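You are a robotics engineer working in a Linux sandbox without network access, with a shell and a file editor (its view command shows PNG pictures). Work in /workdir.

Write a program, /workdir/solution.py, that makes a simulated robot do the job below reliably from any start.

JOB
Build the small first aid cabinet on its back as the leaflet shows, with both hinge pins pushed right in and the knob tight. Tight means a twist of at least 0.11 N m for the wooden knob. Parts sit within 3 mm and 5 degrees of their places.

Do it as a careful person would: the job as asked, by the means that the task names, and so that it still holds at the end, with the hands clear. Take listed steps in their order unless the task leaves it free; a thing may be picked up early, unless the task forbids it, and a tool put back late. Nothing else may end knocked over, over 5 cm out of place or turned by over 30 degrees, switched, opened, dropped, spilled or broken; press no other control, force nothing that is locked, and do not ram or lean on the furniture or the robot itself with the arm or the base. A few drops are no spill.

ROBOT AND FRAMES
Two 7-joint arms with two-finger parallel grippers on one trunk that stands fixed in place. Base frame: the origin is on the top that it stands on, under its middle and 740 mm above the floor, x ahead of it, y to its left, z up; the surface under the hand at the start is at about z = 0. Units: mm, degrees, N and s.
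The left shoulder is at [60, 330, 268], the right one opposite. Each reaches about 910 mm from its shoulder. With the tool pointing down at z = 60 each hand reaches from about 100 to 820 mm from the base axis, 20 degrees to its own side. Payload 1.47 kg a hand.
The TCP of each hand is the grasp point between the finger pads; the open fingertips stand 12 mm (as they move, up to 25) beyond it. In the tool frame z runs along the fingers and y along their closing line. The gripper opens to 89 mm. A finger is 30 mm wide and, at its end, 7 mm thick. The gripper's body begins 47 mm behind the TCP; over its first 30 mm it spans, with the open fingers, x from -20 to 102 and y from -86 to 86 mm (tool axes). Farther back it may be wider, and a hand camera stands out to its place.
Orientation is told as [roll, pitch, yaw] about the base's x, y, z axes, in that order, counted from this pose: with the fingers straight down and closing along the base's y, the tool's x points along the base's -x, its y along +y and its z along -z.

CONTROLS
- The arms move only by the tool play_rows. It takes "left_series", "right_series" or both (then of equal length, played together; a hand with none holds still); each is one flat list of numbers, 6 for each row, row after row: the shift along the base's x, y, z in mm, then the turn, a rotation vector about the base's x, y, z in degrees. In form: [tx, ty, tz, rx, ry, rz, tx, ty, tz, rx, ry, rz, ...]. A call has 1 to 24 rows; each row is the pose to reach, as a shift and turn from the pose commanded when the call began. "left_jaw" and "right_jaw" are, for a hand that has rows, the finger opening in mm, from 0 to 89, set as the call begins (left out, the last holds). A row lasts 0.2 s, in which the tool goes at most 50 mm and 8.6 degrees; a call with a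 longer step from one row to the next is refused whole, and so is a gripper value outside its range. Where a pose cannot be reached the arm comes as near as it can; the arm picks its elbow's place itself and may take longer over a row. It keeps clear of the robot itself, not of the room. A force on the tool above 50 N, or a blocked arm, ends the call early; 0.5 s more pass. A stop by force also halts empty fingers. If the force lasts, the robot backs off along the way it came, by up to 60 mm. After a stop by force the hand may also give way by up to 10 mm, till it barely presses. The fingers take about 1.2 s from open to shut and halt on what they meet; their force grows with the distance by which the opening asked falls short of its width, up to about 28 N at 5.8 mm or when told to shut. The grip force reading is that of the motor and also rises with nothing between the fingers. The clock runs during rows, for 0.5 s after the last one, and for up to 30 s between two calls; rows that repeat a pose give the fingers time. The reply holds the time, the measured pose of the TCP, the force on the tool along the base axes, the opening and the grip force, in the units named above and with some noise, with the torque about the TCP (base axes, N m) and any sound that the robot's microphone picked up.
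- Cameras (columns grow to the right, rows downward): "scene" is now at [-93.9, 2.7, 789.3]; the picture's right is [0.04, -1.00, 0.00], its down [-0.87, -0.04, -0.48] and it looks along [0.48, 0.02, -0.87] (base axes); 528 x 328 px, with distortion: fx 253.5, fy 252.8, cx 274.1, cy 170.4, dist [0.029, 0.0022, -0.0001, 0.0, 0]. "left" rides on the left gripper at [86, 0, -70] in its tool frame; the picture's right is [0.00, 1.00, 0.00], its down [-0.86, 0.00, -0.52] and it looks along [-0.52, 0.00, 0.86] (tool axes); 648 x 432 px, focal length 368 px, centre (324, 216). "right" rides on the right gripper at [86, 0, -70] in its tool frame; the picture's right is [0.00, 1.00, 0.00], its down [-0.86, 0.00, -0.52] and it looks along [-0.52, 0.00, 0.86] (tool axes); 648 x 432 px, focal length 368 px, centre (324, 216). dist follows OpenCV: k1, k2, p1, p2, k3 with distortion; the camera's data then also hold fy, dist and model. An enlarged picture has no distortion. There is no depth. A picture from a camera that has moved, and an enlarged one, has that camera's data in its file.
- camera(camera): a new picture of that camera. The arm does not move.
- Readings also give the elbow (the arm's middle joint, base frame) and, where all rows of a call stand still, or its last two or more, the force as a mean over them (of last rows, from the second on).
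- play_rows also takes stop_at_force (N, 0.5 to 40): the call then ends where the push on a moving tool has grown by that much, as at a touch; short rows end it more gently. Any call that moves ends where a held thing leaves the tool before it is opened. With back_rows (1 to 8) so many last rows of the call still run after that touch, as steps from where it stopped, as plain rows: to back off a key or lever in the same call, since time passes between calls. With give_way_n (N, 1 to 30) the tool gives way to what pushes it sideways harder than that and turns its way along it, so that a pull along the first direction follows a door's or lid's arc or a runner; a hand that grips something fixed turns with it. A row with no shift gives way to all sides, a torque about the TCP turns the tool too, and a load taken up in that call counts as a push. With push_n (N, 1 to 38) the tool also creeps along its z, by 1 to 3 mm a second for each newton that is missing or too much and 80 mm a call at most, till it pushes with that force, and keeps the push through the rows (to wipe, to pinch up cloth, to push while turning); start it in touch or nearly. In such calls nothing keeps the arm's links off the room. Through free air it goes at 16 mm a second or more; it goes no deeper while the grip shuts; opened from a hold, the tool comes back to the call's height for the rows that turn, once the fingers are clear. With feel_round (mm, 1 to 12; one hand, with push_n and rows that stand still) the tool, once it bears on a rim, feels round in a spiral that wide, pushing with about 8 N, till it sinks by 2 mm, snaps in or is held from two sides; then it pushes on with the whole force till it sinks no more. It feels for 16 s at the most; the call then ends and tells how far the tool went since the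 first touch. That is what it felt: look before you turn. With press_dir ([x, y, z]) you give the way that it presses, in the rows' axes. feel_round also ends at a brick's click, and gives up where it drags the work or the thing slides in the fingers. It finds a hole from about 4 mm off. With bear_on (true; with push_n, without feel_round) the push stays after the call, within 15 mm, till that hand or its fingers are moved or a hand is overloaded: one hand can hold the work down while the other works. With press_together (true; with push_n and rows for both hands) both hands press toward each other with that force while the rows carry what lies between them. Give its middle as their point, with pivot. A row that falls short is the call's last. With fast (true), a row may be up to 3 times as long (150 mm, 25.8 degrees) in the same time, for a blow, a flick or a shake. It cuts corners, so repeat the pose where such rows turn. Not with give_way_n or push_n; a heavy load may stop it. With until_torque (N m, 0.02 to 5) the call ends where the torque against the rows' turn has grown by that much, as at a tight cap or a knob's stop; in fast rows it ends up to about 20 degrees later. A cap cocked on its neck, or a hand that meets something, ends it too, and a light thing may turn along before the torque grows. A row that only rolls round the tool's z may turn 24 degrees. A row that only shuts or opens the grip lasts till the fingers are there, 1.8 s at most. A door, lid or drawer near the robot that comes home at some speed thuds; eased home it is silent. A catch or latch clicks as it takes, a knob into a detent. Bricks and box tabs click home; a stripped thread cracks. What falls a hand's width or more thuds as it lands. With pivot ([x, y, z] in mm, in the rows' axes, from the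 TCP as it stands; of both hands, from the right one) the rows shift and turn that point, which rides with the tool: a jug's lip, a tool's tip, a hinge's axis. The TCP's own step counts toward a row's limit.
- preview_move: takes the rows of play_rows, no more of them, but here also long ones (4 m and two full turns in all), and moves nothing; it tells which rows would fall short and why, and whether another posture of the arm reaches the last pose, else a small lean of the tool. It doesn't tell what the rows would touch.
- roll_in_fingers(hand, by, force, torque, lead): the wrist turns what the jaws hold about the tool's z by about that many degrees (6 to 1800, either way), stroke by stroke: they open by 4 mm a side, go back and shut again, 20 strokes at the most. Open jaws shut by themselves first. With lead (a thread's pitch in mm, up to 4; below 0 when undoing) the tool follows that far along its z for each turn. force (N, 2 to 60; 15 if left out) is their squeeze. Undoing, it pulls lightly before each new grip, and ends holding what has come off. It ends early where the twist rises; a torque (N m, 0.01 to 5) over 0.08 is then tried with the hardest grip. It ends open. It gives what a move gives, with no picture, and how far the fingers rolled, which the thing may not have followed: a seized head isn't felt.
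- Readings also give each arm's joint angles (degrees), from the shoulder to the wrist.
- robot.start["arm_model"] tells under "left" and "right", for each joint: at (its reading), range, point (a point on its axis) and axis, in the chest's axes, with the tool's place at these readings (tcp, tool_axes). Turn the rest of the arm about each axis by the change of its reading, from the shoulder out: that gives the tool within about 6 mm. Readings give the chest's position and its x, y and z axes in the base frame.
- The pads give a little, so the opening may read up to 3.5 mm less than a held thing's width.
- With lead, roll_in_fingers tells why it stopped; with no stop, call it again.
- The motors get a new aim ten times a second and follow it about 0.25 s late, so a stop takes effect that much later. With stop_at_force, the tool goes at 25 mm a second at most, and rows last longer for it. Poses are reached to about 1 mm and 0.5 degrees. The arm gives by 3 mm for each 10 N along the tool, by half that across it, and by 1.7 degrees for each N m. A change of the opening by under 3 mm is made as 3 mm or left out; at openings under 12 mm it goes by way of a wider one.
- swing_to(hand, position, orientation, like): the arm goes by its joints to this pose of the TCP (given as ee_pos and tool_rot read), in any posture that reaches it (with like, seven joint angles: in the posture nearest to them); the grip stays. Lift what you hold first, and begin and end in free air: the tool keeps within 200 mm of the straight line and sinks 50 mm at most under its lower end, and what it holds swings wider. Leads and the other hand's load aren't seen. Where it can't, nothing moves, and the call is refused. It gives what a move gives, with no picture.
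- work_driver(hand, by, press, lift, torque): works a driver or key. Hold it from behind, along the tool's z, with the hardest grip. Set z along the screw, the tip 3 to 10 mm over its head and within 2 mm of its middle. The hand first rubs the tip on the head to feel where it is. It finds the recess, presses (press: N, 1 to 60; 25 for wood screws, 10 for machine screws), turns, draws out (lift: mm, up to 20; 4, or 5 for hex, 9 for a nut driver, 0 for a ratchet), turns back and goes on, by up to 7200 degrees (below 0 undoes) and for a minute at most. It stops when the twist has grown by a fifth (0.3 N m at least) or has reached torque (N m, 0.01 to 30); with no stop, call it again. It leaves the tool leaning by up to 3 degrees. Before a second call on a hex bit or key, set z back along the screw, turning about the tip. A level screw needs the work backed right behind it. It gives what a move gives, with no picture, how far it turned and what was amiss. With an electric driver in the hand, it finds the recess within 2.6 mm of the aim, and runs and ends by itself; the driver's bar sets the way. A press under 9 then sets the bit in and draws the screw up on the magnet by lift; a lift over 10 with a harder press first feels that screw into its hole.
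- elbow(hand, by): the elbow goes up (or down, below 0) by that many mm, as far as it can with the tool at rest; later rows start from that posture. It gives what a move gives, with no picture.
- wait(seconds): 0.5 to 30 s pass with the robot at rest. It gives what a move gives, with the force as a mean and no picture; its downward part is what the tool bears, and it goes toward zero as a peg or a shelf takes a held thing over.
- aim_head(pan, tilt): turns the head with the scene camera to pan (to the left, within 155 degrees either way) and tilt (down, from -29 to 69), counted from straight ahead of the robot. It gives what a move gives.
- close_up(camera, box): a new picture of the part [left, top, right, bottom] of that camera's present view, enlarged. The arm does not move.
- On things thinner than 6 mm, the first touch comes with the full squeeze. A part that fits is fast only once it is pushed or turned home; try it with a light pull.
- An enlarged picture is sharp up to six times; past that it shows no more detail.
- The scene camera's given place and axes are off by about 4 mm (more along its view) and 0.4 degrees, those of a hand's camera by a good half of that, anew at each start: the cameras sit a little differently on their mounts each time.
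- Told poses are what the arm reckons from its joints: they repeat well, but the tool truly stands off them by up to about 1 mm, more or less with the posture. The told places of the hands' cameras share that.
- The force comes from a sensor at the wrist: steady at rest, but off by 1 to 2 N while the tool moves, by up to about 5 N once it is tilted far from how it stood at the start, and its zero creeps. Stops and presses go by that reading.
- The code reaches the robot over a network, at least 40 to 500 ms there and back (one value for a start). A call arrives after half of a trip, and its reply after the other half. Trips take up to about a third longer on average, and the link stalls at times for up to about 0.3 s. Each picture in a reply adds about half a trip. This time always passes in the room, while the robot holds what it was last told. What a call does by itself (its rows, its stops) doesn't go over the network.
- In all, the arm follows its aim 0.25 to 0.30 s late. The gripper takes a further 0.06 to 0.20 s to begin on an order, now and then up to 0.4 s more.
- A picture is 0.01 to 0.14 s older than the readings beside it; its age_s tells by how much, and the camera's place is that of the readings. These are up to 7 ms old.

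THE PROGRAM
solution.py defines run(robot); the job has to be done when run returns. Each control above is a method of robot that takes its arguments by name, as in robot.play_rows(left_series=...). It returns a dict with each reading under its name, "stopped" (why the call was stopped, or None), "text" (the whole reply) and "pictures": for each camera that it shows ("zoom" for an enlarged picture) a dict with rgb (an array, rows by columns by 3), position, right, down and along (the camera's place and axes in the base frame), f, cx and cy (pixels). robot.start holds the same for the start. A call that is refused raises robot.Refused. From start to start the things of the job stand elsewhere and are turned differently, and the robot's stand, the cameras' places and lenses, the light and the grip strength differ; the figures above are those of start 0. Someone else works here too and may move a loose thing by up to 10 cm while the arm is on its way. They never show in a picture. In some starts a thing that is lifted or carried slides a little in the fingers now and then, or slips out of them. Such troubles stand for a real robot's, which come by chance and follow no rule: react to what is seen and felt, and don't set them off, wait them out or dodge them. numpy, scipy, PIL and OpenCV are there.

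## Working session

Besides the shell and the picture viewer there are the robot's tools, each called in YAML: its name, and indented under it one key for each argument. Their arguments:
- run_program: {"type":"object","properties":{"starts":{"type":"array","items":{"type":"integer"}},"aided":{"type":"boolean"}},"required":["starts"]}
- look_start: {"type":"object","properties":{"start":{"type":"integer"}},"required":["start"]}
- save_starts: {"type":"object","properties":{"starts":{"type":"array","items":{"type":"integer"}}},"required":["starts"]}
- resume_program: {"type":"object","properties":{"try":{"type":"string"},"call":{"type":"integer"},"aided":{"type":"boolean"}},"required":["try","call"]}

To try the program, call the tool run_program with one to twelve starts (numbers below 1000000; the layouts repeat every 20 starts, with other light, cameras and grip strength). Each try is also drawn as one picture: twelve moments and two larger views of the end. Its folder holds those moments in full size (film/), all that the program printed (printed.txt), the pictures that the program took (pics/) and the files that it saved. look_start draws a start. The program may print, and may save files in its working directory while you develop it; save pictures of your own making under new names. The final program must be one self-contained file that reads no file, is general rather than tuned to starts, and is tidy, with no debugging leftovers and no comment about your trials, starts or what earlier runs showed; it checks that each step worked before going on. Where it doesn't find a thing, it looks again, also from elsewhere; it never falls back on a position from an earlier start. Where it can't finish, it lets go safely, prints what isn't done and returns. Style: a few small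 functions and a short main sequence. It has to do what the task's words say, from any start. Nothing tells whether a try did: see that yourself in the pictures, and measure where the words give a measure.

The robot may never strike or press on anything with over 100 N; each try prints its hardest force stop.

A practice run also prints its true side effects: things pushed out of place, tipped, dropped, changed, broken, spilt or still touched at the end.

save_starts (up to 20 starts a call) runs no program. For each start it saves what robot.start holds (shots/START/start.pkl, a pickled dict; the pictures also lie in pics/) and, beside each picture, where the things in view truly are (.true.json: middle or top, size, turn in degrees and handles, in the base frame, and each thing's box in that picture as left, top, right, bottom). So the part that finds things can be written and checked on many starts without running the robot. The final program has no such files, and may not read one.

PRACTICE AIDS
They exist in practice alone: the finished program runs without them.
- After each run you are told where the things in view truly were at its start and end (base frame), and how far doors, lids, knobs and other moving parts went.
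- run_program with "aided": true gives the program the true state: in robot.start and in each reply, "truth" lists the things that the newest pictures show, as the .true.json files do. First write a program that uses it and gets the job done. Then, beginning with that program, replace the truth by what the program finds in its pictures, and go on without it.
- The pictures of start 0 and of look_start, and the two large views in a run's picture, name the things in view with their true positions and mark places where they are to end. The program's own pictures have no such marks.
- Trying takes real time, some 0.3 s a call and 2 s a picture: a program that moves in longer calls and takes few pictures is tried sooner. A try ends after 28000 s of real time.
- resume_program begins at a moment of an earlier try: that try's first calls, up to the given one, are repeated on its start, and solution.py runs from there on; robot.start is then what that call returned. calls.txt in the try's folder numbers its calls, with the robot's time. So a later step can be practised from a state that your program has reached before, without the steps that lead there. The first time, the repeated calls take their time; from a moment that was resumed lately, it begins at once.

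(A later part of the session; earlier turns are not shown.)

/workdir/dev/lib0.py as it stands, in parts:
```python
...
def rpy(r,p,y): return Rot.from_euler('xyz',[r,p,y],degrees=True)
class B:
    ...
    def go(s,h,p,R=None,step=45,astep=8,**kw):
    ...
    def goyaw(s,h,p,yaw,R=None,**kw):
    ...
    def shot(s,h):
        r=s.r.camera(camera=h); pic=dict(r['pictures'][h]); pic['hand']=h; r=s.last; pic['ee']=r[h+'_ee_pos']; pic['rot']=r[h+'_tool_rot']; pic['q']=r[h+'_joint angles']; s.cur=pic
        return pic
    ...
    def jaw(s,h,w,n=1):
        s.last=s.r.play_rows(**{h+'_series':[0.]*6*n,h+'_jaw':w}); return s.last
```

View /workdir/pics/a.png

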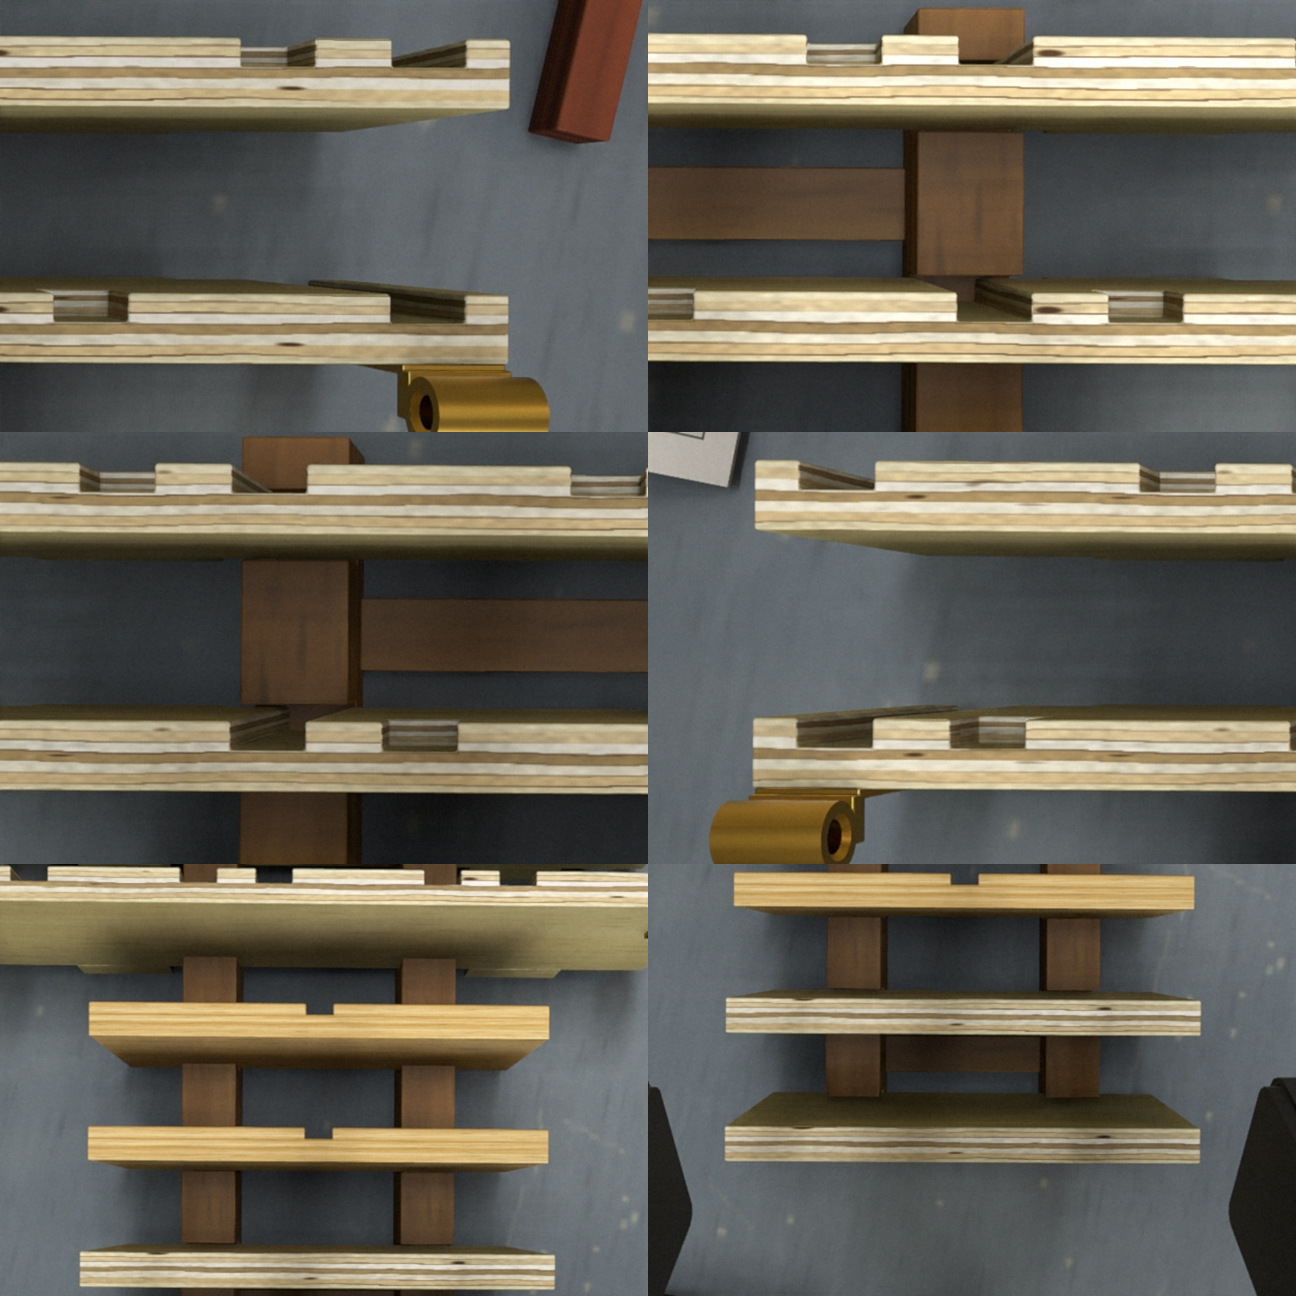

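View /workdir/pics/b.png

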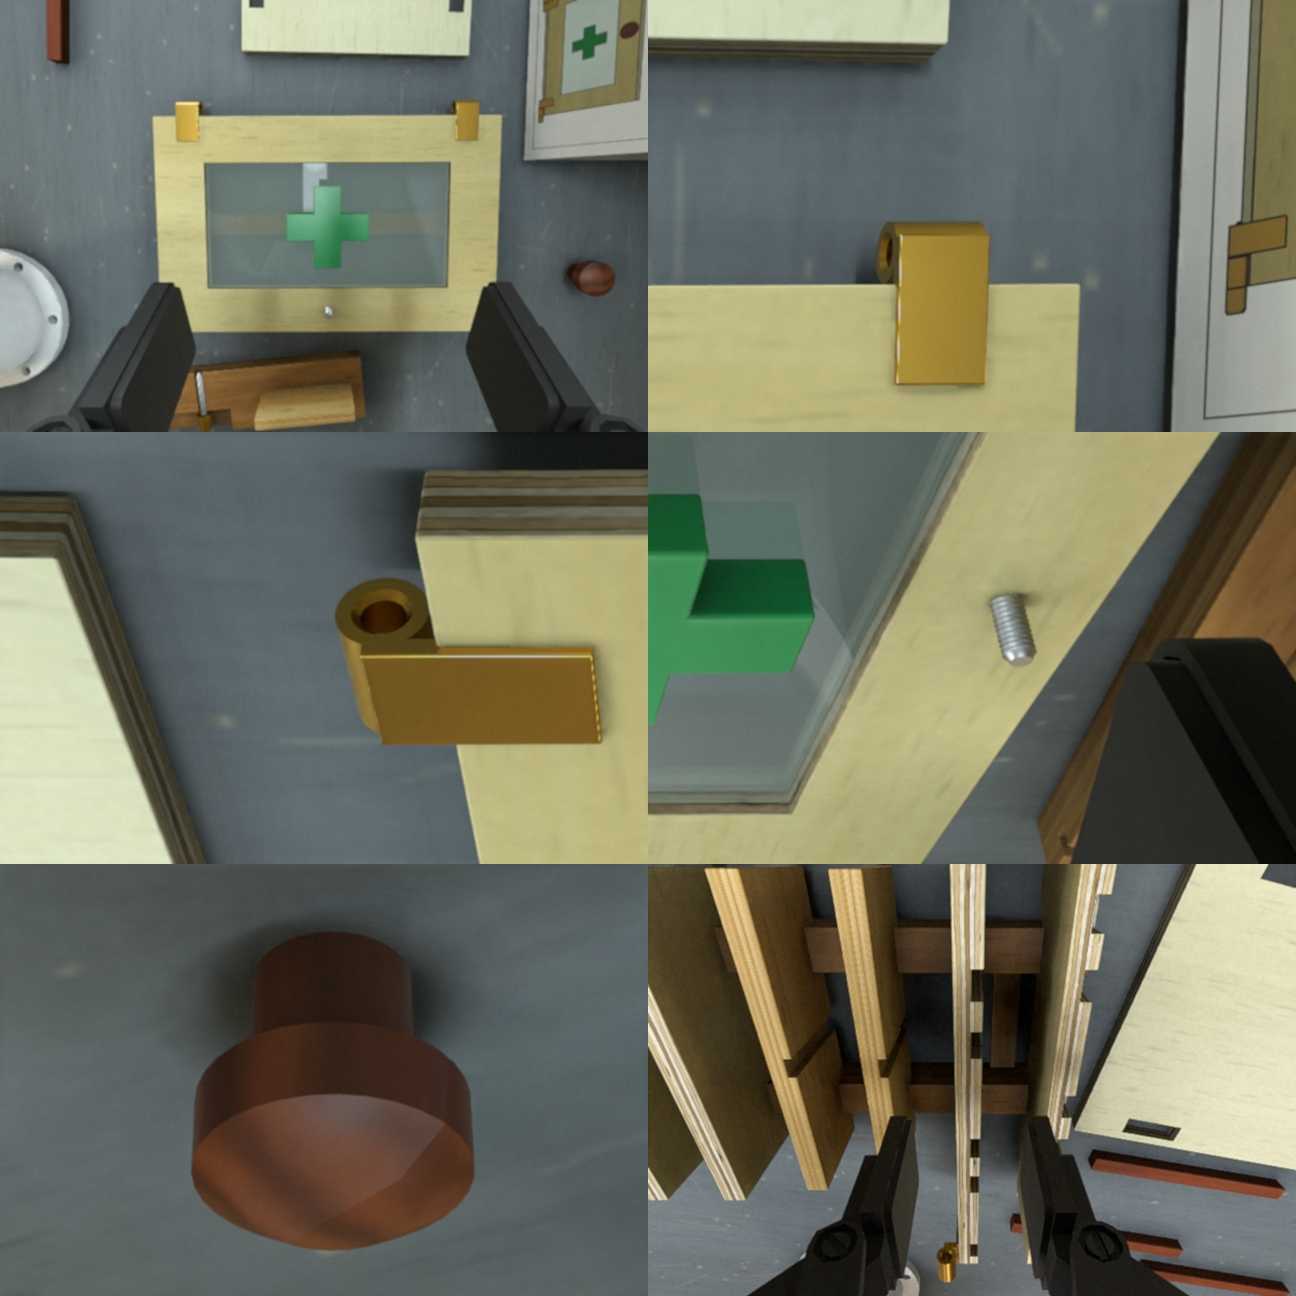

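```bash
cd /workdir; cat > dev/geo.py <<'E'
import numpy as np, cv2, pickle
from PIL import Image, ImageDraw
def proj(c,P):
    d=np.asarray(P,float)-np.array(c['position']); z=d@np.array(c['along'])
    return np.stack([c['cx']+c['f']*(d@np.array(c['right']))/z-.5,c['cy']+c['f']*(d@np.array(c['down']))/z-.5],-1)
def back(c,u,v,z):
    d=np.array(c['along'])+(u+.5-c['cx'])/c['f']*np.array(c['right'])+(v+.5-c['cy'])/c['f']*np.array(c['down'])
    p=np.array(c['position']); return p+d*(z-p[2])/d[2]
def rect(c,o,yaw,xr,yr,s,grid=10,ex=None,ey=None):
    a=np.radians(yaw)
    if ex is None: ex=np.array([np.cos(a),np.sin(a),0]); ey=np.array([-np.sin(a),np.cos(a),0])
    xs=np.arange(xr[0],xr[1],1/s); ys=np.arange(yr[1],yr[0],-1/s)
    P=np.array(o)+xs[None,:,None]*ex+ys[:,None,None]*ey
    uv=proj(c,P).astype(np.float32)
    im=cv2.remap(c['rgb'],uv[...,0],uv[...,1],cv2.INTER_CUBIC)
    I=Image.fromarray(im); d=ImageDraw.Draw(I)
    if grid:
        for x in np.arange(np.ceil(xr[0]/grid)*grid,xr[1],grid):
            u=(x-xr[0])*s; d.line([u,0,u,8],fill='red'); d.text((u+2,8),f'{x:.0f}',fill='red')
            for y in np.arange(np.ceil(yr[0]/grid)*grid,yr[1],grid):
                v=(yr[1]-y)*s; d.line([u-2,v,u+2,v],fill='red'); d.line([u,v-2,u,v+2],fill='red')
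        for y in np.arange(np.ceil(yr[0]/grid)*grid,yr[1],grid):
            v=(yr[1]-y)*s; d.text((2,v),f'{y:.0f}',fill='red')
    return I
E
cat > dev/m1.py <<'E'
from geo import *
P=pickle.load(open('../runs/007_start0/P.pkl','rb'))
print({k:v for k,v in P['stand0'].items() if k!='rgb'});print({k:v for k,v in P['stand0z1'].items() if k!='rgb'})
a=rect(P['cr1'],[387,39,12],-91,(-150,150),(-105,105),4)
a.save('../pics/a.png')
# side features from pixel readings (zoom pictures)
o=np.array([372,228,79]); an=np.radians(-169); ex=np.array([np.cos(an),np.sin(an),0]); ey=np.array([-np.sin(an),np.cos(an),0])
def L(k,u,v,z=79): q=back(P[k],u,v,z)-o; return round(q@ex,1),round(q@ey,1)
print('plain',[L('stand0z0',u,40) for u in (240,316,391,467,509)],L('stand0z0',450,67),L('stand0z0',450,108))
print([L('stand0z1',u-648,37) for u in (807,883,958,1034,1295)])
print([L('stand0z2',u,464-432) for u in (80,156,232,308,570)])
print([L('stand0z3',u-648,462-432) for u in (755,799,876,1140,1216,1291)])
print('hinge',[L('stand0z0',u,294) for u in (53,129,390,466,508)],L('stand0z0',450,322),L('stand0z0',450,364))
E
cd dev; python3 m1.py
```

```text
{'position': array([368.2, 253.4, 329.5]), 'right': array([-0.9818, -0.19  ,  0.0029]), 'down': array([-1.900e-01,  9.818e-01,  1.000e-04]), 'along': array([-2.9e-03, -4.0e-04, -1.0e+00]), 'f': 367.9, 'cx': 324.0, 'cy': 216.0, 'age_s': 0.03, 'hand': 'left', 'ee': [359.5, 289.2, 224.6], 'rot': [0.3, 31.2, 101.2], 'q': [11.2, -38.2, -22.1, 153.9, 20.2, 61.5, -95.2]}
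{'position': array([368.1, 253.5, 329.2]), 'right': array([-0.9817, -0.1903,  0.0034]), 'down': array([-1.903e-01,  9.817e-01, -2.000e-04]), 'along': array([-3.3e-03, -8.0e-04, -1.0e+00]), 'f': 1471.6, 'cx': 116.0, 'cy': 220.0, 'age_s': 0.032, 'hand': 'left'}
plain [(np.float64(90.3), np.float64(4.8)), (np.float64(103.2), np.float64(4.8)), (np.float64(116.0), np.float64(4.7)), (np.float64(129.0), np.float64(4.7)), (np.float64(136.2), np.float64(4.7))] (np.float64(126.1), np.float64(0.1)) (np.float64(126.1), np.float64(-6.9))
[(np.float64(7.2), np.float64(5.3)), (np.float64(20.2), np.float64(5.3)), (np.float64(32.9), np.float64(5.3)), (np.float64(45.8), np.float64(5.3)), (np.float64(90.3), np.float64(5.3))]
[(np.float64(-76.3), np.float64(6.1)), (np.float64(-63.4), np.float64(6.1)), (np.float64(-50.5), np.float64(6.1)), (np.float64(-37.6), np.float64(6.1)), (np.float64(6.9), np.float64(6.1))]
[(np.float64(-141.6), np.float64(6.6)), (np.float64(-134.1), np.float64(6.6)), (np.float64(-121.1), np.float64(6.6)), (np.float64(-76.3), np.float64(6.6)), (np.float64(-63.4), np.float64(6.6)), (np.float64(-50.7), np.float64(6.6))]
hinge [(np.float64(58.3), np.float64(-38.5)), (np.float64(71.3), np.float64(-38.5)), (np.float64(115.8), np.float64(-38.6)), (np.float64(128.8), np.float64(-38.6)), (np.float64(136.0), np.float64(-38.6))] (np.float64(126.1), np.float64(-43.4)) (np.float64(126.1), np.float64(-50.5))
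```

View /workdir/pics/a.png

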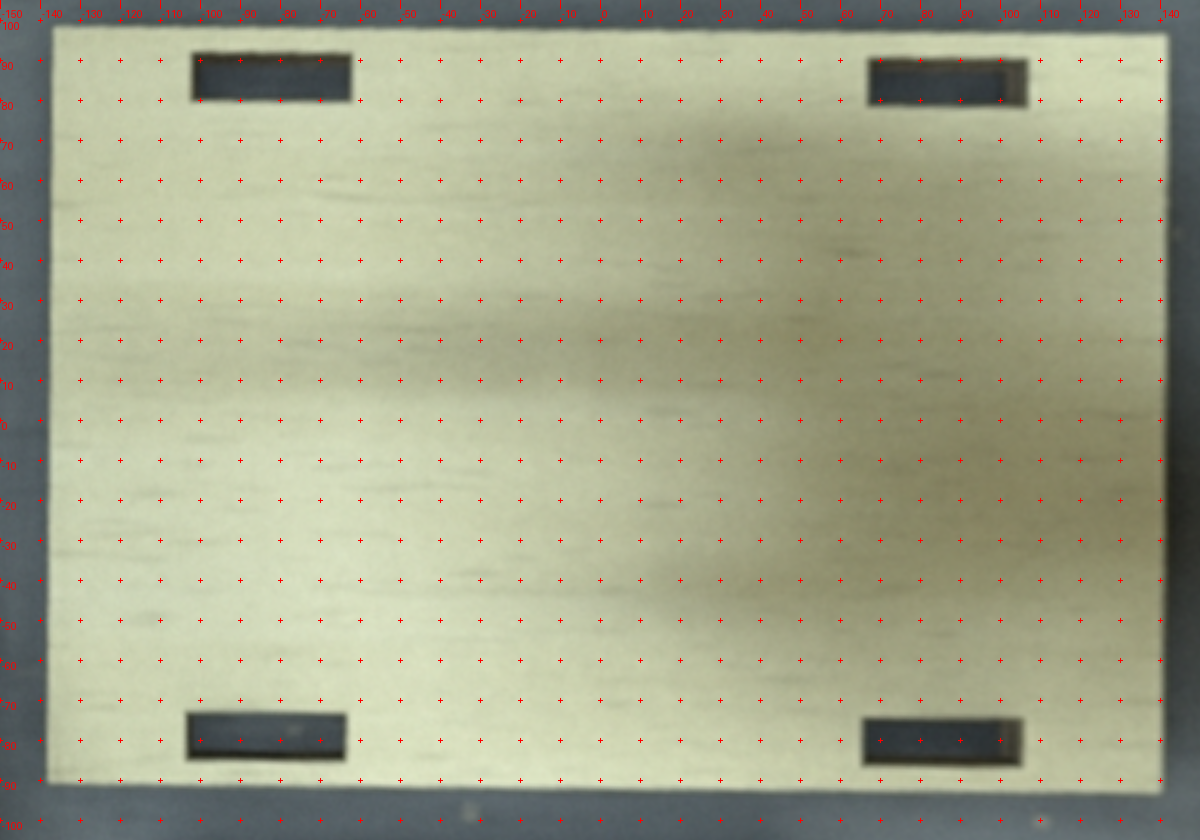

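```bash
cd /workdir; cat dev/lib0.py > solution.py; cat >> solution.py <<'E'
def run(robot):
    b=B(robot); h='left'
    def pr(tag,r=None):
        r=r or b.last
        print(tag,r['t'],r[h+'_ee_pos'],r[h+'_tool_rot'],r[h+'_contact_force'],r[h+'_ft_torque'],r[h+'_grip_width'],r[h+'_finger_force'],r['stopped'])
    def rel(rows,**kw):
        b.last=robot.play_rows(**{h+'_series':[float(x) for r in rows for x in r]},**kw); return b.last
    b.go('right',[390,-350,300])
    b.goyaw(h,[390,40,120],180); pr('arr')
    for i in range(3): b.last=robot.wait(seconds=0.5); pr('wait')
    for i in range(5): rel([[0.2,0,0,0,0,0]]); pr('x+.2')
    for i in range(5): rel([[-0.2,0,0,0,0,0]]); pr('x-.2')
    for i in range(4): rel([[0,0.3,0,0,0,0]]); pr('y+.3')
    for i in range(4): rel([[0,-0.3,0,0,0,0]]); pr('y-.3')
    for i in range(4): rel([[0,0,0,0,0,.2]]); pr('yaw+.2')
    for i in range(4): rel([[0,0,0,0,0,-.2]]); pr('yaw-.2')
    for i in range(4): rel([[0,0,0,0,.2,0]]); pr('pit+.2')
    for i in range(4): rel([[0,0,0,0,-.2,0]]); pr('pit-.2')
    for i in range(5): rel([[0,0,-10,0,0,0]]); pr('z-10')
    for w in [89,70,60,45,30,22,16,12,0]:
        b.go(h,[390,40,48],rpy(0,0,180)); b.jaw(h,w); pr('jaw')
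        r=rel([[0,0,-2*i,0,0,0] for i in range(1,16)],stop_at_force=3); pr(f'touch {w}')
        if w==89: print(r['text'])
        b.last=robot.wait(seconds=0.5); pr('  wait')
        rel([[0,0,0,0,0,0]]); pr('  zero')
        rel([[0,0,2,0,0,0]]); pr('  up2')
        if w in (60,30,12): b.shot(h)
E
```

```text
(no output)
```

run_program:
  starts: [0]

```text
start 0: the program ran to its end; ended at 110 s after 102 calls; force stops 0; side effects: none; picture: runs/008_start0/film.png
truly, at the start (base frame, mm): cabinet back panel middle [387.0, 39.0, 6.0], turned -91.0 degrees; hinge side middle [363.0, 278.0, 47.0], turned -169.0 degrees; plain side middle [372.0, 228.0, 41.0], turned -169.0 degrees; end board middle [331.0, 444.0, 46.0], turned -79.0 degrees; grooved shelf middle [348.0, 358.0, 42.0], turned -79.0 degrees; end board middle [339.0, 401.0, 46.0], turned -79.0 degrees; grooved shelf middle [356.0, 314.0, 42.0], turned -79.0 degrees; divider middle [341.0, -396.0, 30.0], turned 6.0 degrees; guard rail middle [178.0, 117.0, 6.0], turned -2.0 degrees; guard rail middle [135.0, -24.0, 6.0], turned -3.0 degrees; guard rail middle [265.0, 73.0, 6.0], turned -1.0 degrees; glazed cabinet door middle [360.0, -238.0, 30.0], turned 180.0 degrees; hinge pin middle [202.0, -409.0, 13.0], turned -84.0 degrees; hinge pin middle [247.0, -405.0, 13.0], turned -84.0 degrees; wooden knob middle [587.0, -291.0, 15.0], turned -122.0 degrees; board stand middle [352.0, 336.0, 15.0], turned -79.0 degrees
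truly, at the end (base frame, mm): cabinet back panel middle [387.0, 39.0, 6.0], turned -91.0 degrees; hinge side middle [363.0, 278.0, 47.0], turned -169.0 degrees; plain side middle [372.0, 228.0, 41.0], turned -169.0 degrees; end board middle [331.0, 444.0, 46.0], turned -79.0 degrees; grooved shelf middle [348.0, 358.0, 42.0], turned -79.0 degrees; end board middle [339.0, 401.0, 46.0], turned -79.0 degrees; grooved shelf middle [356.0, 314.0, 42.0], turned -79.0 degrees; divider middle [341.0, -396.0, 30.0], turned 6.0 degrees; guard rail middle [178.0, 117.0, 6.0], turned -2.0 degrees; guard rail middle [135.0, -24.0, 6.0], turned -3.0 degrees; guard rail middle [265.0, 73.0, 6.0], turned -1.0 degrees; glazed cabinet door middle [360.0, -238.0, 30.0], turned 180.0 degrees; hinge pin middle [202.0, -409.0, 13.0], turned -84.0 degrees; hinge pin middle [247.0, -405.0, 13.0], turned -84.0 degrees; wooden knob middle [587.0, -291.0, 15.0], turned -122.0 degrees; leaflet middle [629.0, 20.0, 133.0], turned -90.0 degrees
3, 0.2, 179.9] [-0.4, 0.3, 1.0] [0.01, -0.01, 0.0] 22.1 0.0 stopped in row 8 (left hand): the force on the tool changed by as much as was asked; the commanded pose now lies on the row's line, as far along as the tool got
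  wait 87.5 [389.8, 40.0, 37.7] [-0.3, 0.2, 179.9] [-0.4, -0.3, 0.6] [0.07, -0.01, 0.0] 22.1 0.1 None
  zero 88.4 [389.8, 40.0, 37.7] [-0.3, 0.2, 179.9] [-0.3, 0.1, 0.5] [0.01, 0.01, 0.0] 22.1 0.0 None
  up2 89.2 [389.7, 40.0, 39.8] [-0.3, 0.2, 179.9] [0.1, 0.0, -0.1] [0.02, 0.02, 0.0] 22.1 0.1 None
jaw 91.1 [390.7, 40.4, 47.8] [0.3, -0.3, 179.9] [0.0, -0.3, -0.4] [0.05, 0.02, 0.0] 15.8 0.0 None
touch 16 93.1 [390.6, 40.5, 37.6] [0.2, -0.3, 179.9] [-0.5, 0.1, 0.8] [0.06, -0.01, 0.02] 15.8 0.1 stopped in row 7 (left hand): the force on the tool changed by as much as was asked; the commanded pose now lies on the row's line, as far along as the tool got
  wait 94.2 [390.7, 40.4, 37.6] [0.3, -0.3, 179.9] [-0.3, 0.0, 0.4] [0.02, -0.02, 0.01] 15.8 0.0 None
  zero 95.1 [390.7, 40.4, 37.6] [0.3, -0.3, 179.9] [0.0, -0.1, 0.3] [0.03, 0.02, 0.01] 15.8 0.0 None
  up2 95.9 [390.5, 39.8, 39.7] [0.3, -0.3, 179.9] [-0.2, 0.2, 0.0] [-0.04, -0.02, 0.0] 15.8 0.1 None
jaw 98.2 [390.2, 40.1, 48.0] [-0.2, 0.2, 179.9] [0.0, -0.2, -0.2] [0.02, 0.02, 0.0] 11.9 0.1 None
touch 12 100.2 [390.4, 40.1, 37.5] [-0.3, 0.2, 179.9] [-0.1, 0.3, 1.0] [0.03, 0.03, 0.0] 11.6 0.0 stopped in row 7 (left hand): the force on the tool changed by as much as was asked; the commanded pose now lies on the row's line, as far along as the tool got
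  wait 101.3 [390.4, 40.0, 37.5] [-0.2, 0.2, 179.9] [-0.1, 0.0, 0.3] [0.01, 0.0, 0.01] 11.9 0.1 None
  zero 102.2 [390.4, 40.0, 37.5] [-0.2, 0.2, 179.9] [0.0, 0.0, 0.4] [0.01, 0.03, 0.0] 11.9 0.0 None
  up2 103.0 [390.3, 41.0, 39.6] [-0.2, 0.2, 179.9] [-0.2, -0.2, -0.2] [0.02, -0.01, 0.0] 11.9 0.0 None
jaw 105.0 [389.5, 39.2, 47.6] [0.2, 0.2, 179.9] [0.1, -0.3, -0.1] [0.03, 0.01, -0.01] 0.0 22.2 None
touch 0 107.2 [389.7, 40.1, 36.8] [0.2, 0.2, 179.9] [0.0, 0.0, 0.7] [0.02, 0.03, 0.0] 0.0 23.0 stopped in row 8 (left hand): the force on the tool changed by as much as was asked; the commanded pose now lies on the row's line, as far along as the tool got
  wait 108.2 [389.7, 40.1, 36.8] [0.2, 0.2, 179.9] [-0.1, -0.1, 0.3] [0.03, 0.0, 0.0] 0.0 22.7 None
  zero 109.1 [389.7, 40.1, 36.8] [0.2, 0.2, 179.9] [-0.2, 0.0, 0.5] [0.02, 0.0, 0.01] 0.0 23.2 None
  up2 109.9 [389.9, 38.8, 38.9] [0.2, 0.2, 179.9] [0.0, -0.1, -0.2] [0.04, 0.0, 0.0] 0.0 22.8 None
```

```bash
cd /workdir; cat runs/008_start0/printed.txt
```

```text
arr 8.4 [389.6, 39.9, 120.7] [0.0, 0.0, 179.8] [-0.2, 0.0, 0.1] [0.0, -0.02, 0.01] 88.8 0.0 None
wait 9.5 [389.8, 40.1, 120.7] [-0.1, -0.1, 179.9] [-0.1, 0.2, -0.1] [-0.02, -0.01, 0.0] 88.8 0.1 None
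wait 10.6 [389.9, 40.1, 120.7] [-0.1, 0.0, 179.9] [-0.1, 0.2, 0.1] [-0.02, -0.01, 0.0] 88.8 0.1 None
wait 11.6 [389.8, 40.1, 120.7] [-0.1, -0.1, 179.9] [-0.2, 0.2, 0.1] [-0.01, -0.02, 0.0] 88.8 0.0 None
x+.2 12.5 [389.9, 40.1, 120.7] [-0.1, 0.0, 179.9] [-0.2, -0.1, 0.2] [0.03, -0.02, 0.0] 88.8 0.1 None
x+.2 13.3 [389.9, 40.1, 120.7] [-0.1, 0.0, 179.9] [-0.1, 0.1, 0.1] [0.0, -0.01, 0.0] 88.8 0.2 None
x+.2 14.2 [389.9, 40.1, 120.7] [-0.1, 0.0, 179.9] [-0.1, 0.2, 0.1] [-0.01, 0.0, -0.01] 88.8 0.0 None
x+.2 15.0 [391.2, 39.9, 120.8] [-0.1, -0.1, 179.9] [-0.3, 0.1, 0.0] [0.01, -0.04, 0.0] 88.8 0.0 None
x+.2 15.9 [391.0, 39.9, 120.8] [-0.1, -0.1, 179.9] [0.0, 0.0, 0.3] [0.02, 0.0, 0.0] 88.8 0.1 None
x-.2 16.7 [391.1, 39.9, 120.8] [-0.1, 0.0, 179.9] [-0.2, 0.1, 0.2] [0.01, -0.03, -0.01] 88.8 0.1 None
x-.2 17.6 [391.1, 39.9, 120.8] [-0.1, 0.0, 179.9] [-0.2, 0.2, 0.1] [-0.01, -0.03, -0.01] 88.8 0.0 None
x-.2 18.4 [389.8, 40.2, 120.8] [-0.1, 0.0, 179.9] [-0.4, -0.1, 0.2] [0.04, -0.06, -0.01] 88.8 0.0 None
x-.2 19.3 [389.9, 40.2, 120.9] [-0.1, 0.0, 179.9] [-0.2, 0.0, 0.1] [0.02, -0.03, -0.01] 88.8 0.1 None
x-.2 20.1 [389.9, 40.2, 120.8] [-0.1, -0.1, 179.9] [-0.4, -0.2, 0.2] [0.06, -0.06, 0.0] 88.8 0.0 None
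y+.3 20.9 [389.9, 40.2, 120.8] [-0.1, 0.0, 179.9] [-0.4, 0.0, -0.1] [0.02, -0.06, -0.01] 88.8 0.0 None
y+.3 21.8 [390.1, 41.3, 120.6] [-0.1, 0.0, 179.9] [-0.2, 0.0, 0.2] [0.02, -0.04, -0.01] 88.8 0.1 None
y+.3 22.6 [390.0, 41.2, 120.6] [-0.1, 0.0, 179.9] [-0.1, -0.1, 0.2] [0.04, -0.02, 0.0] 88.8 0.0 None
y+.3 23.5 [390.0, 41.2, 120.6] [-0.1, -0.1, 179.9] [0.1, 0.1, 0.0] [0.0, 0.0, 0.0] 88.8 0.0 None
y-.3 24.3 [390.0, 41.2, 120.6] [-0.1, 0.0, 179.9] [-0.2, 0.0, 0.0] [0.01, -0.04, 0.0] 88.8 0.1 None
y-.3 25.2 [390.0, 41.2, 120.6] [-0.1, 0.0, 179.9] [0.1, -0.1, 0.0] [0.03, 0.02, 0.0] 88.8 0.1 None
y-.3 26.0 [390.1, 40.2, 120.6] [-0.1, -0.1, 179.9] [-0.1, 0.1, 0.0] [0.0, 0.0, 0.01] 88.8 0.1 None
y-.3 26.9 [390.1, 40.3, 120.6] [-0.1, -0.1, 179.9] [0.1, 0.2, 0.2] [-0.01, 0.02, 0.01] 88.8 0.2 None
yaw+.2 27.7 [390.1, 40.3, 120.6] [-0.1, -0.1, 179.9] [-0.2, -0.1, 0.1] [0.03, -0.03, 0.01] 88.8 0.0 None
yaw+.2 28.6 [390.1, 40.3, 120.5] [-0.1, -0.1, -179.6] [-0.3, 0.2, 0.2] [-0.03, -0.04, 0.01] 88.8 0.2 None
yaw+.2 29.4 [390.1, 40.3, 120.5] [-0.1, 0.0, -179.6] [-0.1, -0.2, 0.1] [0.04, -0.01, 0.01] 88.8 0.1 None
yaw+.2 30.2 [390.1, 40.3, 120.5] [-0.1, 0.0, -179.1] [-0.1, 0.0, 0.2] [0.01, -0.01, 0.0] 88.8 0.1 None
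yaw-.2 31.1 [390.1, 40.3, 120.5] [-0.1, 0.0, -179.1] [-0.1, -0.2, 0.2] [0.03, -0.02, 0.0] 88.8 0.0 None
yaw-.2 31.9 [390.1, 40.3, 120.5] [-0.1, 0.0, -179.6] [-0.3, 0.0, -0.1] [0.01, -0.04, 0.0] 88.8 0.1 None
yaw-.2 32.8 [390.1, 40.3, 120.5] [-0.1, 0.0, -179.6] [-0.1, -0.1, -0.1] [0.02, -0.01, 0.0] 88.8 0.1 None
yaw-.2 33.6 [390.1, 40.3, 120.4] [-0.1, 0.0, 179.9] [-0.2, -0.3, -0.3] [0.06, -0.03, 0.0] 88.8 0.0 None
pit+.2 34.5 [390.1, 40.3, 120.4] [-0.1, 0.0, 179.9] [-0.2, -0.1, 0.0] [0.03, -0.02, 0.0] 88.8 0.0 None
pit+.2 35.3 [390.1, 40.3, 120.4] [-0.1, 0.0, 179.9] [-0.1, 0.0, 0.0] [0.02, 0.0, 0.0] 88.8 0.1 None
pit+.2 36.1 [390.3, 40.2, 120.5] [0.0, -0.5, 179.9] [-0.1, -0.1, 0.3] [0.02, -0.01, 0.0] 88.8 0.0 None
pit+.2 37.0 [390.2, 40.3, 120.4] [0.0, -0.5, 179.9] [0.0, 0.0, 0.1] [0.0, 0.0, 0.0] 88.8 0.0 None
pit-.2 37.8 [390.2, 40.3, 120.4] [0.0, -0.5, 179.9] [-0.1, -0.1, -0.1] [0.03, -0.02, -0.01] 88.8 0.0 None
pit-.2 38.7 [390.2, 40.6, 120.3] [-0.1, -0.1, 179.9] [-0.2, 0.2, 0.1] [-0.02, -0.02, 0.0] 88.8 0.1 None
pit-.2 39.5 [390.1, 40.2, 120.4] [0.0, 0.0, 179.9] [-0.1, 0.1, 0.1] [-0.02, 0.0, 0.0] 88.8 0.0 None
pit-.2 40.4 [390.1, 40.2, 120.4] [0.0, 0.0, 179.9] [-0.2, -0.3, 0.0] [0.05, -0.02, 0.0] 88.8 0.1 None
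z-10 41.2 [389.9, 40.5, 110.0] [-0.1, -0.1, 179.9] [0.0, -0.1, 0.1] [0.03, 0.0, 0.0] 88.8 0.1 None
z-10 42.1 [390.0, 40.0, 100.7] [-0.1, -0.1, 179.9] [0.0, -0.1, 0.1] [0.0, 0.01, 0.0] 88.8 0.0 None
z-10 42.9 [390.4, 40.1, 90.5] [-0.1, -0.1, 179.9] [0.0, -0.2, 0.3] [0.03, 0.0, 0.0] 88.8 0.0 None
z-10 43.8 [389.7, 40.8, 81.2] [-0.1, -0.1, 179.9] [-0.3, -0.1, 0.0] [0.02, -0.03, 0.0] 88.8 0.1 None
z-10 44.6 [389.7, 40.5, 70.2] [-0.1, -0.1, 179.9] [0.0, -0.2, 0.2] [0.03, 0.01, 0.01] 88.8 0.1 None
jaw 46.3 [390.0, 40.1, 48.3] [0.1, 0.1, 179.9] [0.0, -0.1, 0.1] [0.03, 0.02, -0.01] 88.8 0.1 None
touch 89 49.7 [390.6, 40.1, 24.5] [0.1, 0.1, 179.9] [0.0, 0.0, 0.9] [0.03, 0.03, 0.01] 88.8 0.1 stopped in row 14 (left hand): the force on the tool changed by as much as was asked; the commanded pose now lies on the row's line, as far along as the tool got
t: 49.7
left_ee_pos: [390.6, 40.1, 24.5]
left_tool_rot: [0.1, 0.1, 179.9]
left_contact_force: [0.0, 0.0, 0.9]
left_ft_torque: [0.03, 0.03, 0.01]
left_grip_width: 88.8
left_finger_force: 0.1
left_joint angles: [51.8, 16.3, -10.1, 135.3, 5.9, 28.6, 36.9]
left_elbow: [149.0, 232.0, 534.9]
right_ee_pos: [390.0, -350.0, 300.4]
right_tool_rot: [0.0, 0.0, -0.1]
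right_contact_force: [0.0, 0.3, -0.1]
right_ft_torque: [-0.04, 0.0, 0.0]
right_grip_width: 88.8
right_finger_force: 0.0
right_joint angles: [24.2, -31.8, -21.6, 132.0, -11.4, 78.2, -172.0]
right_elbow: [-35.0, -394.1, 543.1]
left joints allow a turn about the tool's z of: [260.0, -180.0]
chest position: [0.0, -0.0, 268.0]
chest axes: [[1.0, 0.0, 0.0], [0.0, 1.0, 0.0], [0.0, 0.0, 1.0]]
head pan, tilt: [2.3, 61.0]
stopped in row 14 (left hand): the force on the tool changed by as much as was asked; the commanded pose now lies on the row's line, as far along as the tool got
  wait 50.8 [390.6, 40.1, 24.5] [0.1, 0.1, 179.9] [0.0, -0.1, 0.2] [0.04, 0.02, 0.0] 88.8 0.5 None
  zero 51.6 [390.6, 40.1, 24.5] [0.1, 0.1, 179.9] [0.1, -0.2, 0.3] [0.07, 0.03, 0.0] 88.8 0.1 None
  up2 52.5 [390.5, 40.2, 26.7] [0.1, 0.1, 179.9] [0.0, 0.0, -0.1] [0.02, 0.0, 0.0] 88.8 0.1 None
jaw 54.6 [389.6, 39.5, 47.5] [0.1, 0.1, -179.7] [0.1, -0.1, 0.2] [0.02, 0.02, 0.01] 70.0 0.2 None
touch 70 57.4 [389.9, 39.3, 30.9] [0.1, 0.1, -179.6] [-0.4, 0.1, 1.0] [0.04, 0.0, 0.0] 70.0 0.3 stopped in row 11 (left hand): the force on the tool changed by as much as was asked; the commanded pose now lies on the row's line, as far along as the tool got
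  wait 58.5 [389.9, 39.3, 30.9] [0.1, 0.1, -179.6] [-0.3, 0.1, 0.9] [0.04, 0.02, 0.01] 70.0 0.5 None
  zero 59.4 [389.9, 39.3, 30.9] [0.1, 0.1, -179.6] [-0.3, 0.0, 0.9] [0.05, 0.03, 0.01] 70.0 0.3 None
  up2 60.2 [390.1, 39.3, 33.0] [0.1, 0.1, -179.7] [0.0, -0.1, 0.0] [0.03, 0.01, 0.0] 70.0 0.0 None
jaw 62.3 [389.6, 40.5, 48.4] [0.1, 0.1, 179.8] [0.3, -0.1, -0.2] [0.03, 0.06, 0.0] 60.1 0.3 None
touch 60 64.9 [390.0, 40.5, 33.3] [0.1, 0.1, 179.8] [-0.3, -0.1, 1.0] [0.04, 0.02, 0.01] 60.1 0.2 stopped in row 10 (left hand): the force on the tool changed by as much as was asked; the commanded pose now lies on the row's line, as far along as the tool got
  wait 66.0 [390.0, 40.5, 33.3] [0.1, 0.1, 179.9] [-0.4, 0.1, 0.5] [0.03, 0.01, 0.01] 60.1 0.3 None
  zero 66.8 [390.0, 40.5, 33.3] [0.1, 0.1, 179.9] [-0.1, 0.1, 0.5] [0.03, 0.04, 0.01] 60.1 0.6 None
  up2 67.6 [390.0, 40.4, 35.5] [0.1, 0.1, 179.8] [-0.2, 0.1, -0.1] [0.0, -0.03, 0.01] 60.1 0.1 None
jaw 70.3 [389.1, 39.9, 47.8] [-0.3, 0.2, 179.9] [0.2, -0.1, 0.1] [0.02, 0.03, 0.0] 44.9 0.1 None
touch 45 72.6 [389.4, 39.8, 36.2] [-0.3, 0.2, 179.9] [-0.3, 0.2, 0.7] [-0.01, 0.0, -0.01] 44.9 0.1 stopped in row 9 (left hand): the force on the tool changed by as much as was asked; the commanded pose now lies on the row's line, as far along as the tool got
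  wait 73.7 [389.3, 39.8, 36.2] [-0.3, 0.2, 179.9] [-0.2, 0.5, 0.6] [-0.05, -0.01, 0.0] 44.9 0.0 None
  zero 74.5 [389.3, 39.8, 36.2] [-0.3, 0.2, 179.9] [-0.2, 0.3, 0.6] [-0.02, 0.01, 0.0] 44.9 0.0 None
  up2 75.4 [389.3, 40.1, 38.2] [-0.3, 0.2, 179.9] [-0.2, 0.1, 0.2] [0.0, -0.02, 0.0] 44.9 0.1 None
jaw 77.5 [389.8, 39.8, 47.8] [0.2, -0.3, -179.6] [0.1, -0.4, 0.0] [0.06, 0.02, -0.01] 30.0 0.0 None
touch 30 79.5 [390.0, 39.6, 37.5] [0.1, -0.3, -179.6] [-0.3, 0.5, 1.1] [0.02, 0.0, 0.03] 30.0 0.6 stopped in row 7 (left hand): the force on the tool changed by as much as was asked; the commanded pose now lies on the row's line, as far along as the tool got
  wait 80.6 [390.1, 39.5, 37.5] [0.2, -0.3, -179.6] [-0.2, 0.3, 0.5] [-0.04, -0.01, 0.03] 30.0 0.2 None
  zero 81.4 [390.1, 39.5, 37.5] [0.2, -0.3, -179.6] [-0.1, 0.1, 0.4] [-0.01, -0.01, 0.03] 30.0 0.0 None
  up2 82.3 [390.0, 39.4, 39.4] [0.2, -0.3, -179.6] [-0.1, 0.0, 0.3] [0.01, -0.01, 0.01] 30.0 0.0 None
jaw 84.3 [389.6, 40.6, 47.6] [-0.3, 0.2, 179.9] [-0.1, 0.1, 0.2] [0.0, -0.01, -0.01] 22.1 0.1 None
touch 22 86.4 [389.8, 39.9, 37.6] [-0.3, 0.2, 179.9] [-0.4, 0.3, 1.0] [0.01, -0.01, 0.0] 22.1 0.0 stopped in row 8 (left hand): the force on the tool changed by as much as was asked; the commanded pose now lies on the row's line, as far along as the tool got
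  wait 87.5 [389.8, 40.0, 37.7] [-0.3, 0.2, 179.9] [-0.4, -0.3, 0.6] [0.07, -0.01, 0.0] 22.1 0.1 None
  zero 88.4 [389.8, 40.0, 37.7] [-0.3, 0.2, 179.9] [-0.3, 0.1, 0.5] [0.01, 0.01, 0.0] 22.1 0.0 None
  up2 89.2 [389.7, 40.0, 39.8] [-0.3, 0.2, 179.9] [0.1, 0.0, -0.1] [0.02, 0.02, 0.0] 22.1 0.1 None
jaw 91.1 [390.7, 40.4, 47.8] [0.3, -0.3, 179.9] [0.0, -0.3, -0.4] [0.05, 0.02, 0.0] 15.8 0.0 None
touch 16 93.1 [390.6, 40.5, 37.6] [0.2, -0.3, 179.9] [-0.5, 0.1, 0.8] [0.06, -0.01, 0.02] 15.8 0.1 stopped in row 7 (left hand): the force on the tool changed by as much as was asked; the commanded pose now lies on the row's line, as far along as the tool got
  wait 94.2 [390.7, 40.4, 37.6] [0.3, -0.3, 179.9] [-0.3, 0.0, 0.4] [0.02, -0.02, 0.01] 15.8 0.0 None
  zero 95.1 [390.7, 40.4, 37.6] [0.3, -0.3, 179.9] [0.0, -0.1, 0.3] [0.03, 0.02, 0.01] 15.8 0.0 None
  up2 95.9 [390.5, 39.8, 39.7] [0.3, -0.3, 179.9] [-0.2, 0.2, 0.0] [-0.04, -0.02, 0.0] 15.8 0.1 None
jaw 98.2 [390.2, 40.1, 48.0] [-0.2, 0.2, 179.9] [0.0, -0.2, -0.2] [0.02, 0.02, 0.0] 11.9 0.1 None
touch 12 100.2 [390.4, 40.1, 37.5] [-0.3, 0.2, 179.9] [-0.1, 0.3, 1.0] [0.03, 0.03, 0.0] 11.6 0.0 stopped in row 7 (left hand): the force on the tool changed by as much as was asked; the commanded pose now lies on the row's line, as far along as the tool got
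  wait 101.3 [390.4, 40.0, 37.5] [-0.2, 0.2, 179.9] [-0.1, 0.0, 0.3] [0.01, 0.0, 0.01] 11.9 0.1 None
  zero 102.2 [390.4, 40.0, 37.5] [-0.2, 0.2, 179.9] [0.0, 0.0, 0.4] [0.01, 0.03, 0.0] 11.9 0.0 None
  up2 103.0 [390.3, 41.0, 39.6] [-0.2, 0.2, 179.9] [-0.2, -0.2, -0.2] [0.02, -0.01, 0.0] 11.9 0.0 None
jaw 105.0 [389.5, 39.2, 47.6] [0.2, 0.2, 179.9] [0.1, -0.3, -0.1] [0.03, 0.01, -0.01] 0.0 22.2 None
touch 0 107.2 [389.7, 40.1, 36.8] [0.2, 0.2, 179.9] [0.0, 0.0, 0.7] [0.02, 0.03, 0.0] 0.0 23.0 stopped in row 8 (left hand): the force on the tool changed by as much as was asked; the commanded pose now lies on the row's line, as far along as the tool got
  wait 108.2 [389.7, 40.1, 36.8] [0.2, 0.2, 179.9] [-0.1, -0.1, 0.3] [0.03, 0.0, 0.0] 0.0 22.7 None
  zero 109.1 [389.7, 40.1, 36.8] [0.2, 0.2, 179.9] [-0.2, 0.0, 0.5] [0.02, 0.0, 0.01] 0.0 23.2 None
  up2 109.9 [389.9, 38.8, 38.9] [0.2, 0.2, 179.9] [0.0, -0.1, -0.2] [0.04, 0.0, 0.0] 0.0 22.8 None
```

```bash
cd /workdir; cat dev/lib0.py > solution.py; cat >> solution.py <<'E'
def run(robot):
    b=B(robot); h='left'; log=[]
    cum=np.zeros(6)
    def rel(tag,d,n=1,**kw):
        d=np.array(d,float); cum[:]+=d
        r=b.last=robot.play_rows(**{h+'_series':[float(x) for i in range(n) for x in d]},**kw)
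        log.append((tag,cum.copy(),r[h+'_ee_pos'],r[h+'_tool_rot'],r[h+'_joint angles']))
    b.go('right',[390,-350,300])
    b.goyaw(h,[390,40,120],180)
    for i in range(24): rel('x',[0.25,0,0,0,0,0],2)
    for i in range(24): rel('xb',[-0.25,0,0,0,0,0],2)
    for i in range(16): rel('y',[0,0.25,0,0,0,0],2)
    for i in range(16): rel('z',[0,0,0.25,0,0,0],2)
    for i in range(12): rel('xs',[0.25,0,0,0,0,0],2,stop_at_force=20)
    for i in range(12): rel('yaws',[0,0,0,0,0,0.1],2,stop_at_force=20)
    for i in range(8): rel('xg',[0.25,0,0,0,0,0],2,give_way_n=10)
    base=cum.copy(); rng=np.random.default_rng(0)
    T=[np.r_[rng.uniform(-3,3,3),0,0,0] for i in range(8)]
    for k in range(3):
        for j in rng.permutation(8): rel(f'T{j}',base+T[j]-cum,2)
    pickle.dump(log,open('log.pkl','wb'))
E
```

```text
(no output)
```

run_program:
  starts: [0]
  aided: true

```text
start 0: the program ran to its end; ended at 151 s after 139 calls; force stops 0; side effects: none; picture: runs/009_start0/film.png
truly, at the start (base frame, mm): cabinet back panel middle [387.0, 39.0, 6.0], turned -91.0 degrees; hinge side middle [363.0, 278.0, 47.0], turned -169.0 degrees; plain side middle [372.0, 228.0, 41.0], turned -169.0 degrees; end board middle [331.0, 444.0, 46.0], turned -79.0 degrees; grooved shelf middle [348.0, 358.0, 42.0], turned -79.0 degrees; end board middle [339.0, 401.0, 46.0], turned -79.0 degrees; grooved shelf middle [356.0, 314.0, 42.0], turned -79.0 degrees; divider middle [341.0, -396.0, 30.0], turned 6.0 degrees; guard rail middle [178.0, 117.0, 6.0], turned -2.0 degrees; guard rail middle [135.0, -24.0, 6.0], turned -3.0 degrees; guard rail middle [265.0, 73.0, 6.0], turned -1.0 degrees; glazed cabinet door middle [360.0, -238.0, 30.0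], turned 180.0 degrees; hinge pin middle [202.0, -409.0, 13.0], turned -84.0 degrees; hinge pin middle [247.0, -405.0, 13.0], turned -84.0 degrees; wooden knob middle [587.0, -291.0, 15.0], turned -122.0 degrees; board stand middle [352.0, 336.0, 15.0], turned -79.0 degrees
truly, at the end (base frame, mm): cabinet back panel middle [387.0, 39.0, 6.0], turned -91.0 degrees; hinge side middle [363.0, 278.0, 47.0], turned -169.0 degrees; plain side middle [372.0, 228.0, 41.0], turned -169.0 degrees; end board middle [331.0, 444.0, 46.0], turned -79.0 degrees; grooved shelf middle [348.0, 358.0, 42.0], turned -79.0 degrees; end board middle [339.0, 401.0, 46.0], turned -79.0 degrees; grooved shelf middle [356.0, 314.0, 42.0], turned -79.0 degrees; divider middle [341.0, -396.0, 30.0], turned 6.0 degrees; guard rail middle [178.0, 117.0, 6.0], turned -2.0 degrees; guard rail middle [135.0, -24.0, 6.0], turned -3.0 degrees; guard rail middle [265.0, 73.0, 6.0], turned -1.0 degrees; glazed cabinet door middle [360.0, -238.0, 30.0], turned 180.0 degrees; hinge pin middle [202.0, -409.0, 13.0], turned -84.0 degrees; hinge pin middle [247.0, -405.0, 13.0], turned -84.0 degrees; wooden knob middle [587.0, -291.0, 15.0], turned -122.0 degrees; leaflet middle [629.0, 20.0, 133.0], turned -90.0 degrees
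```

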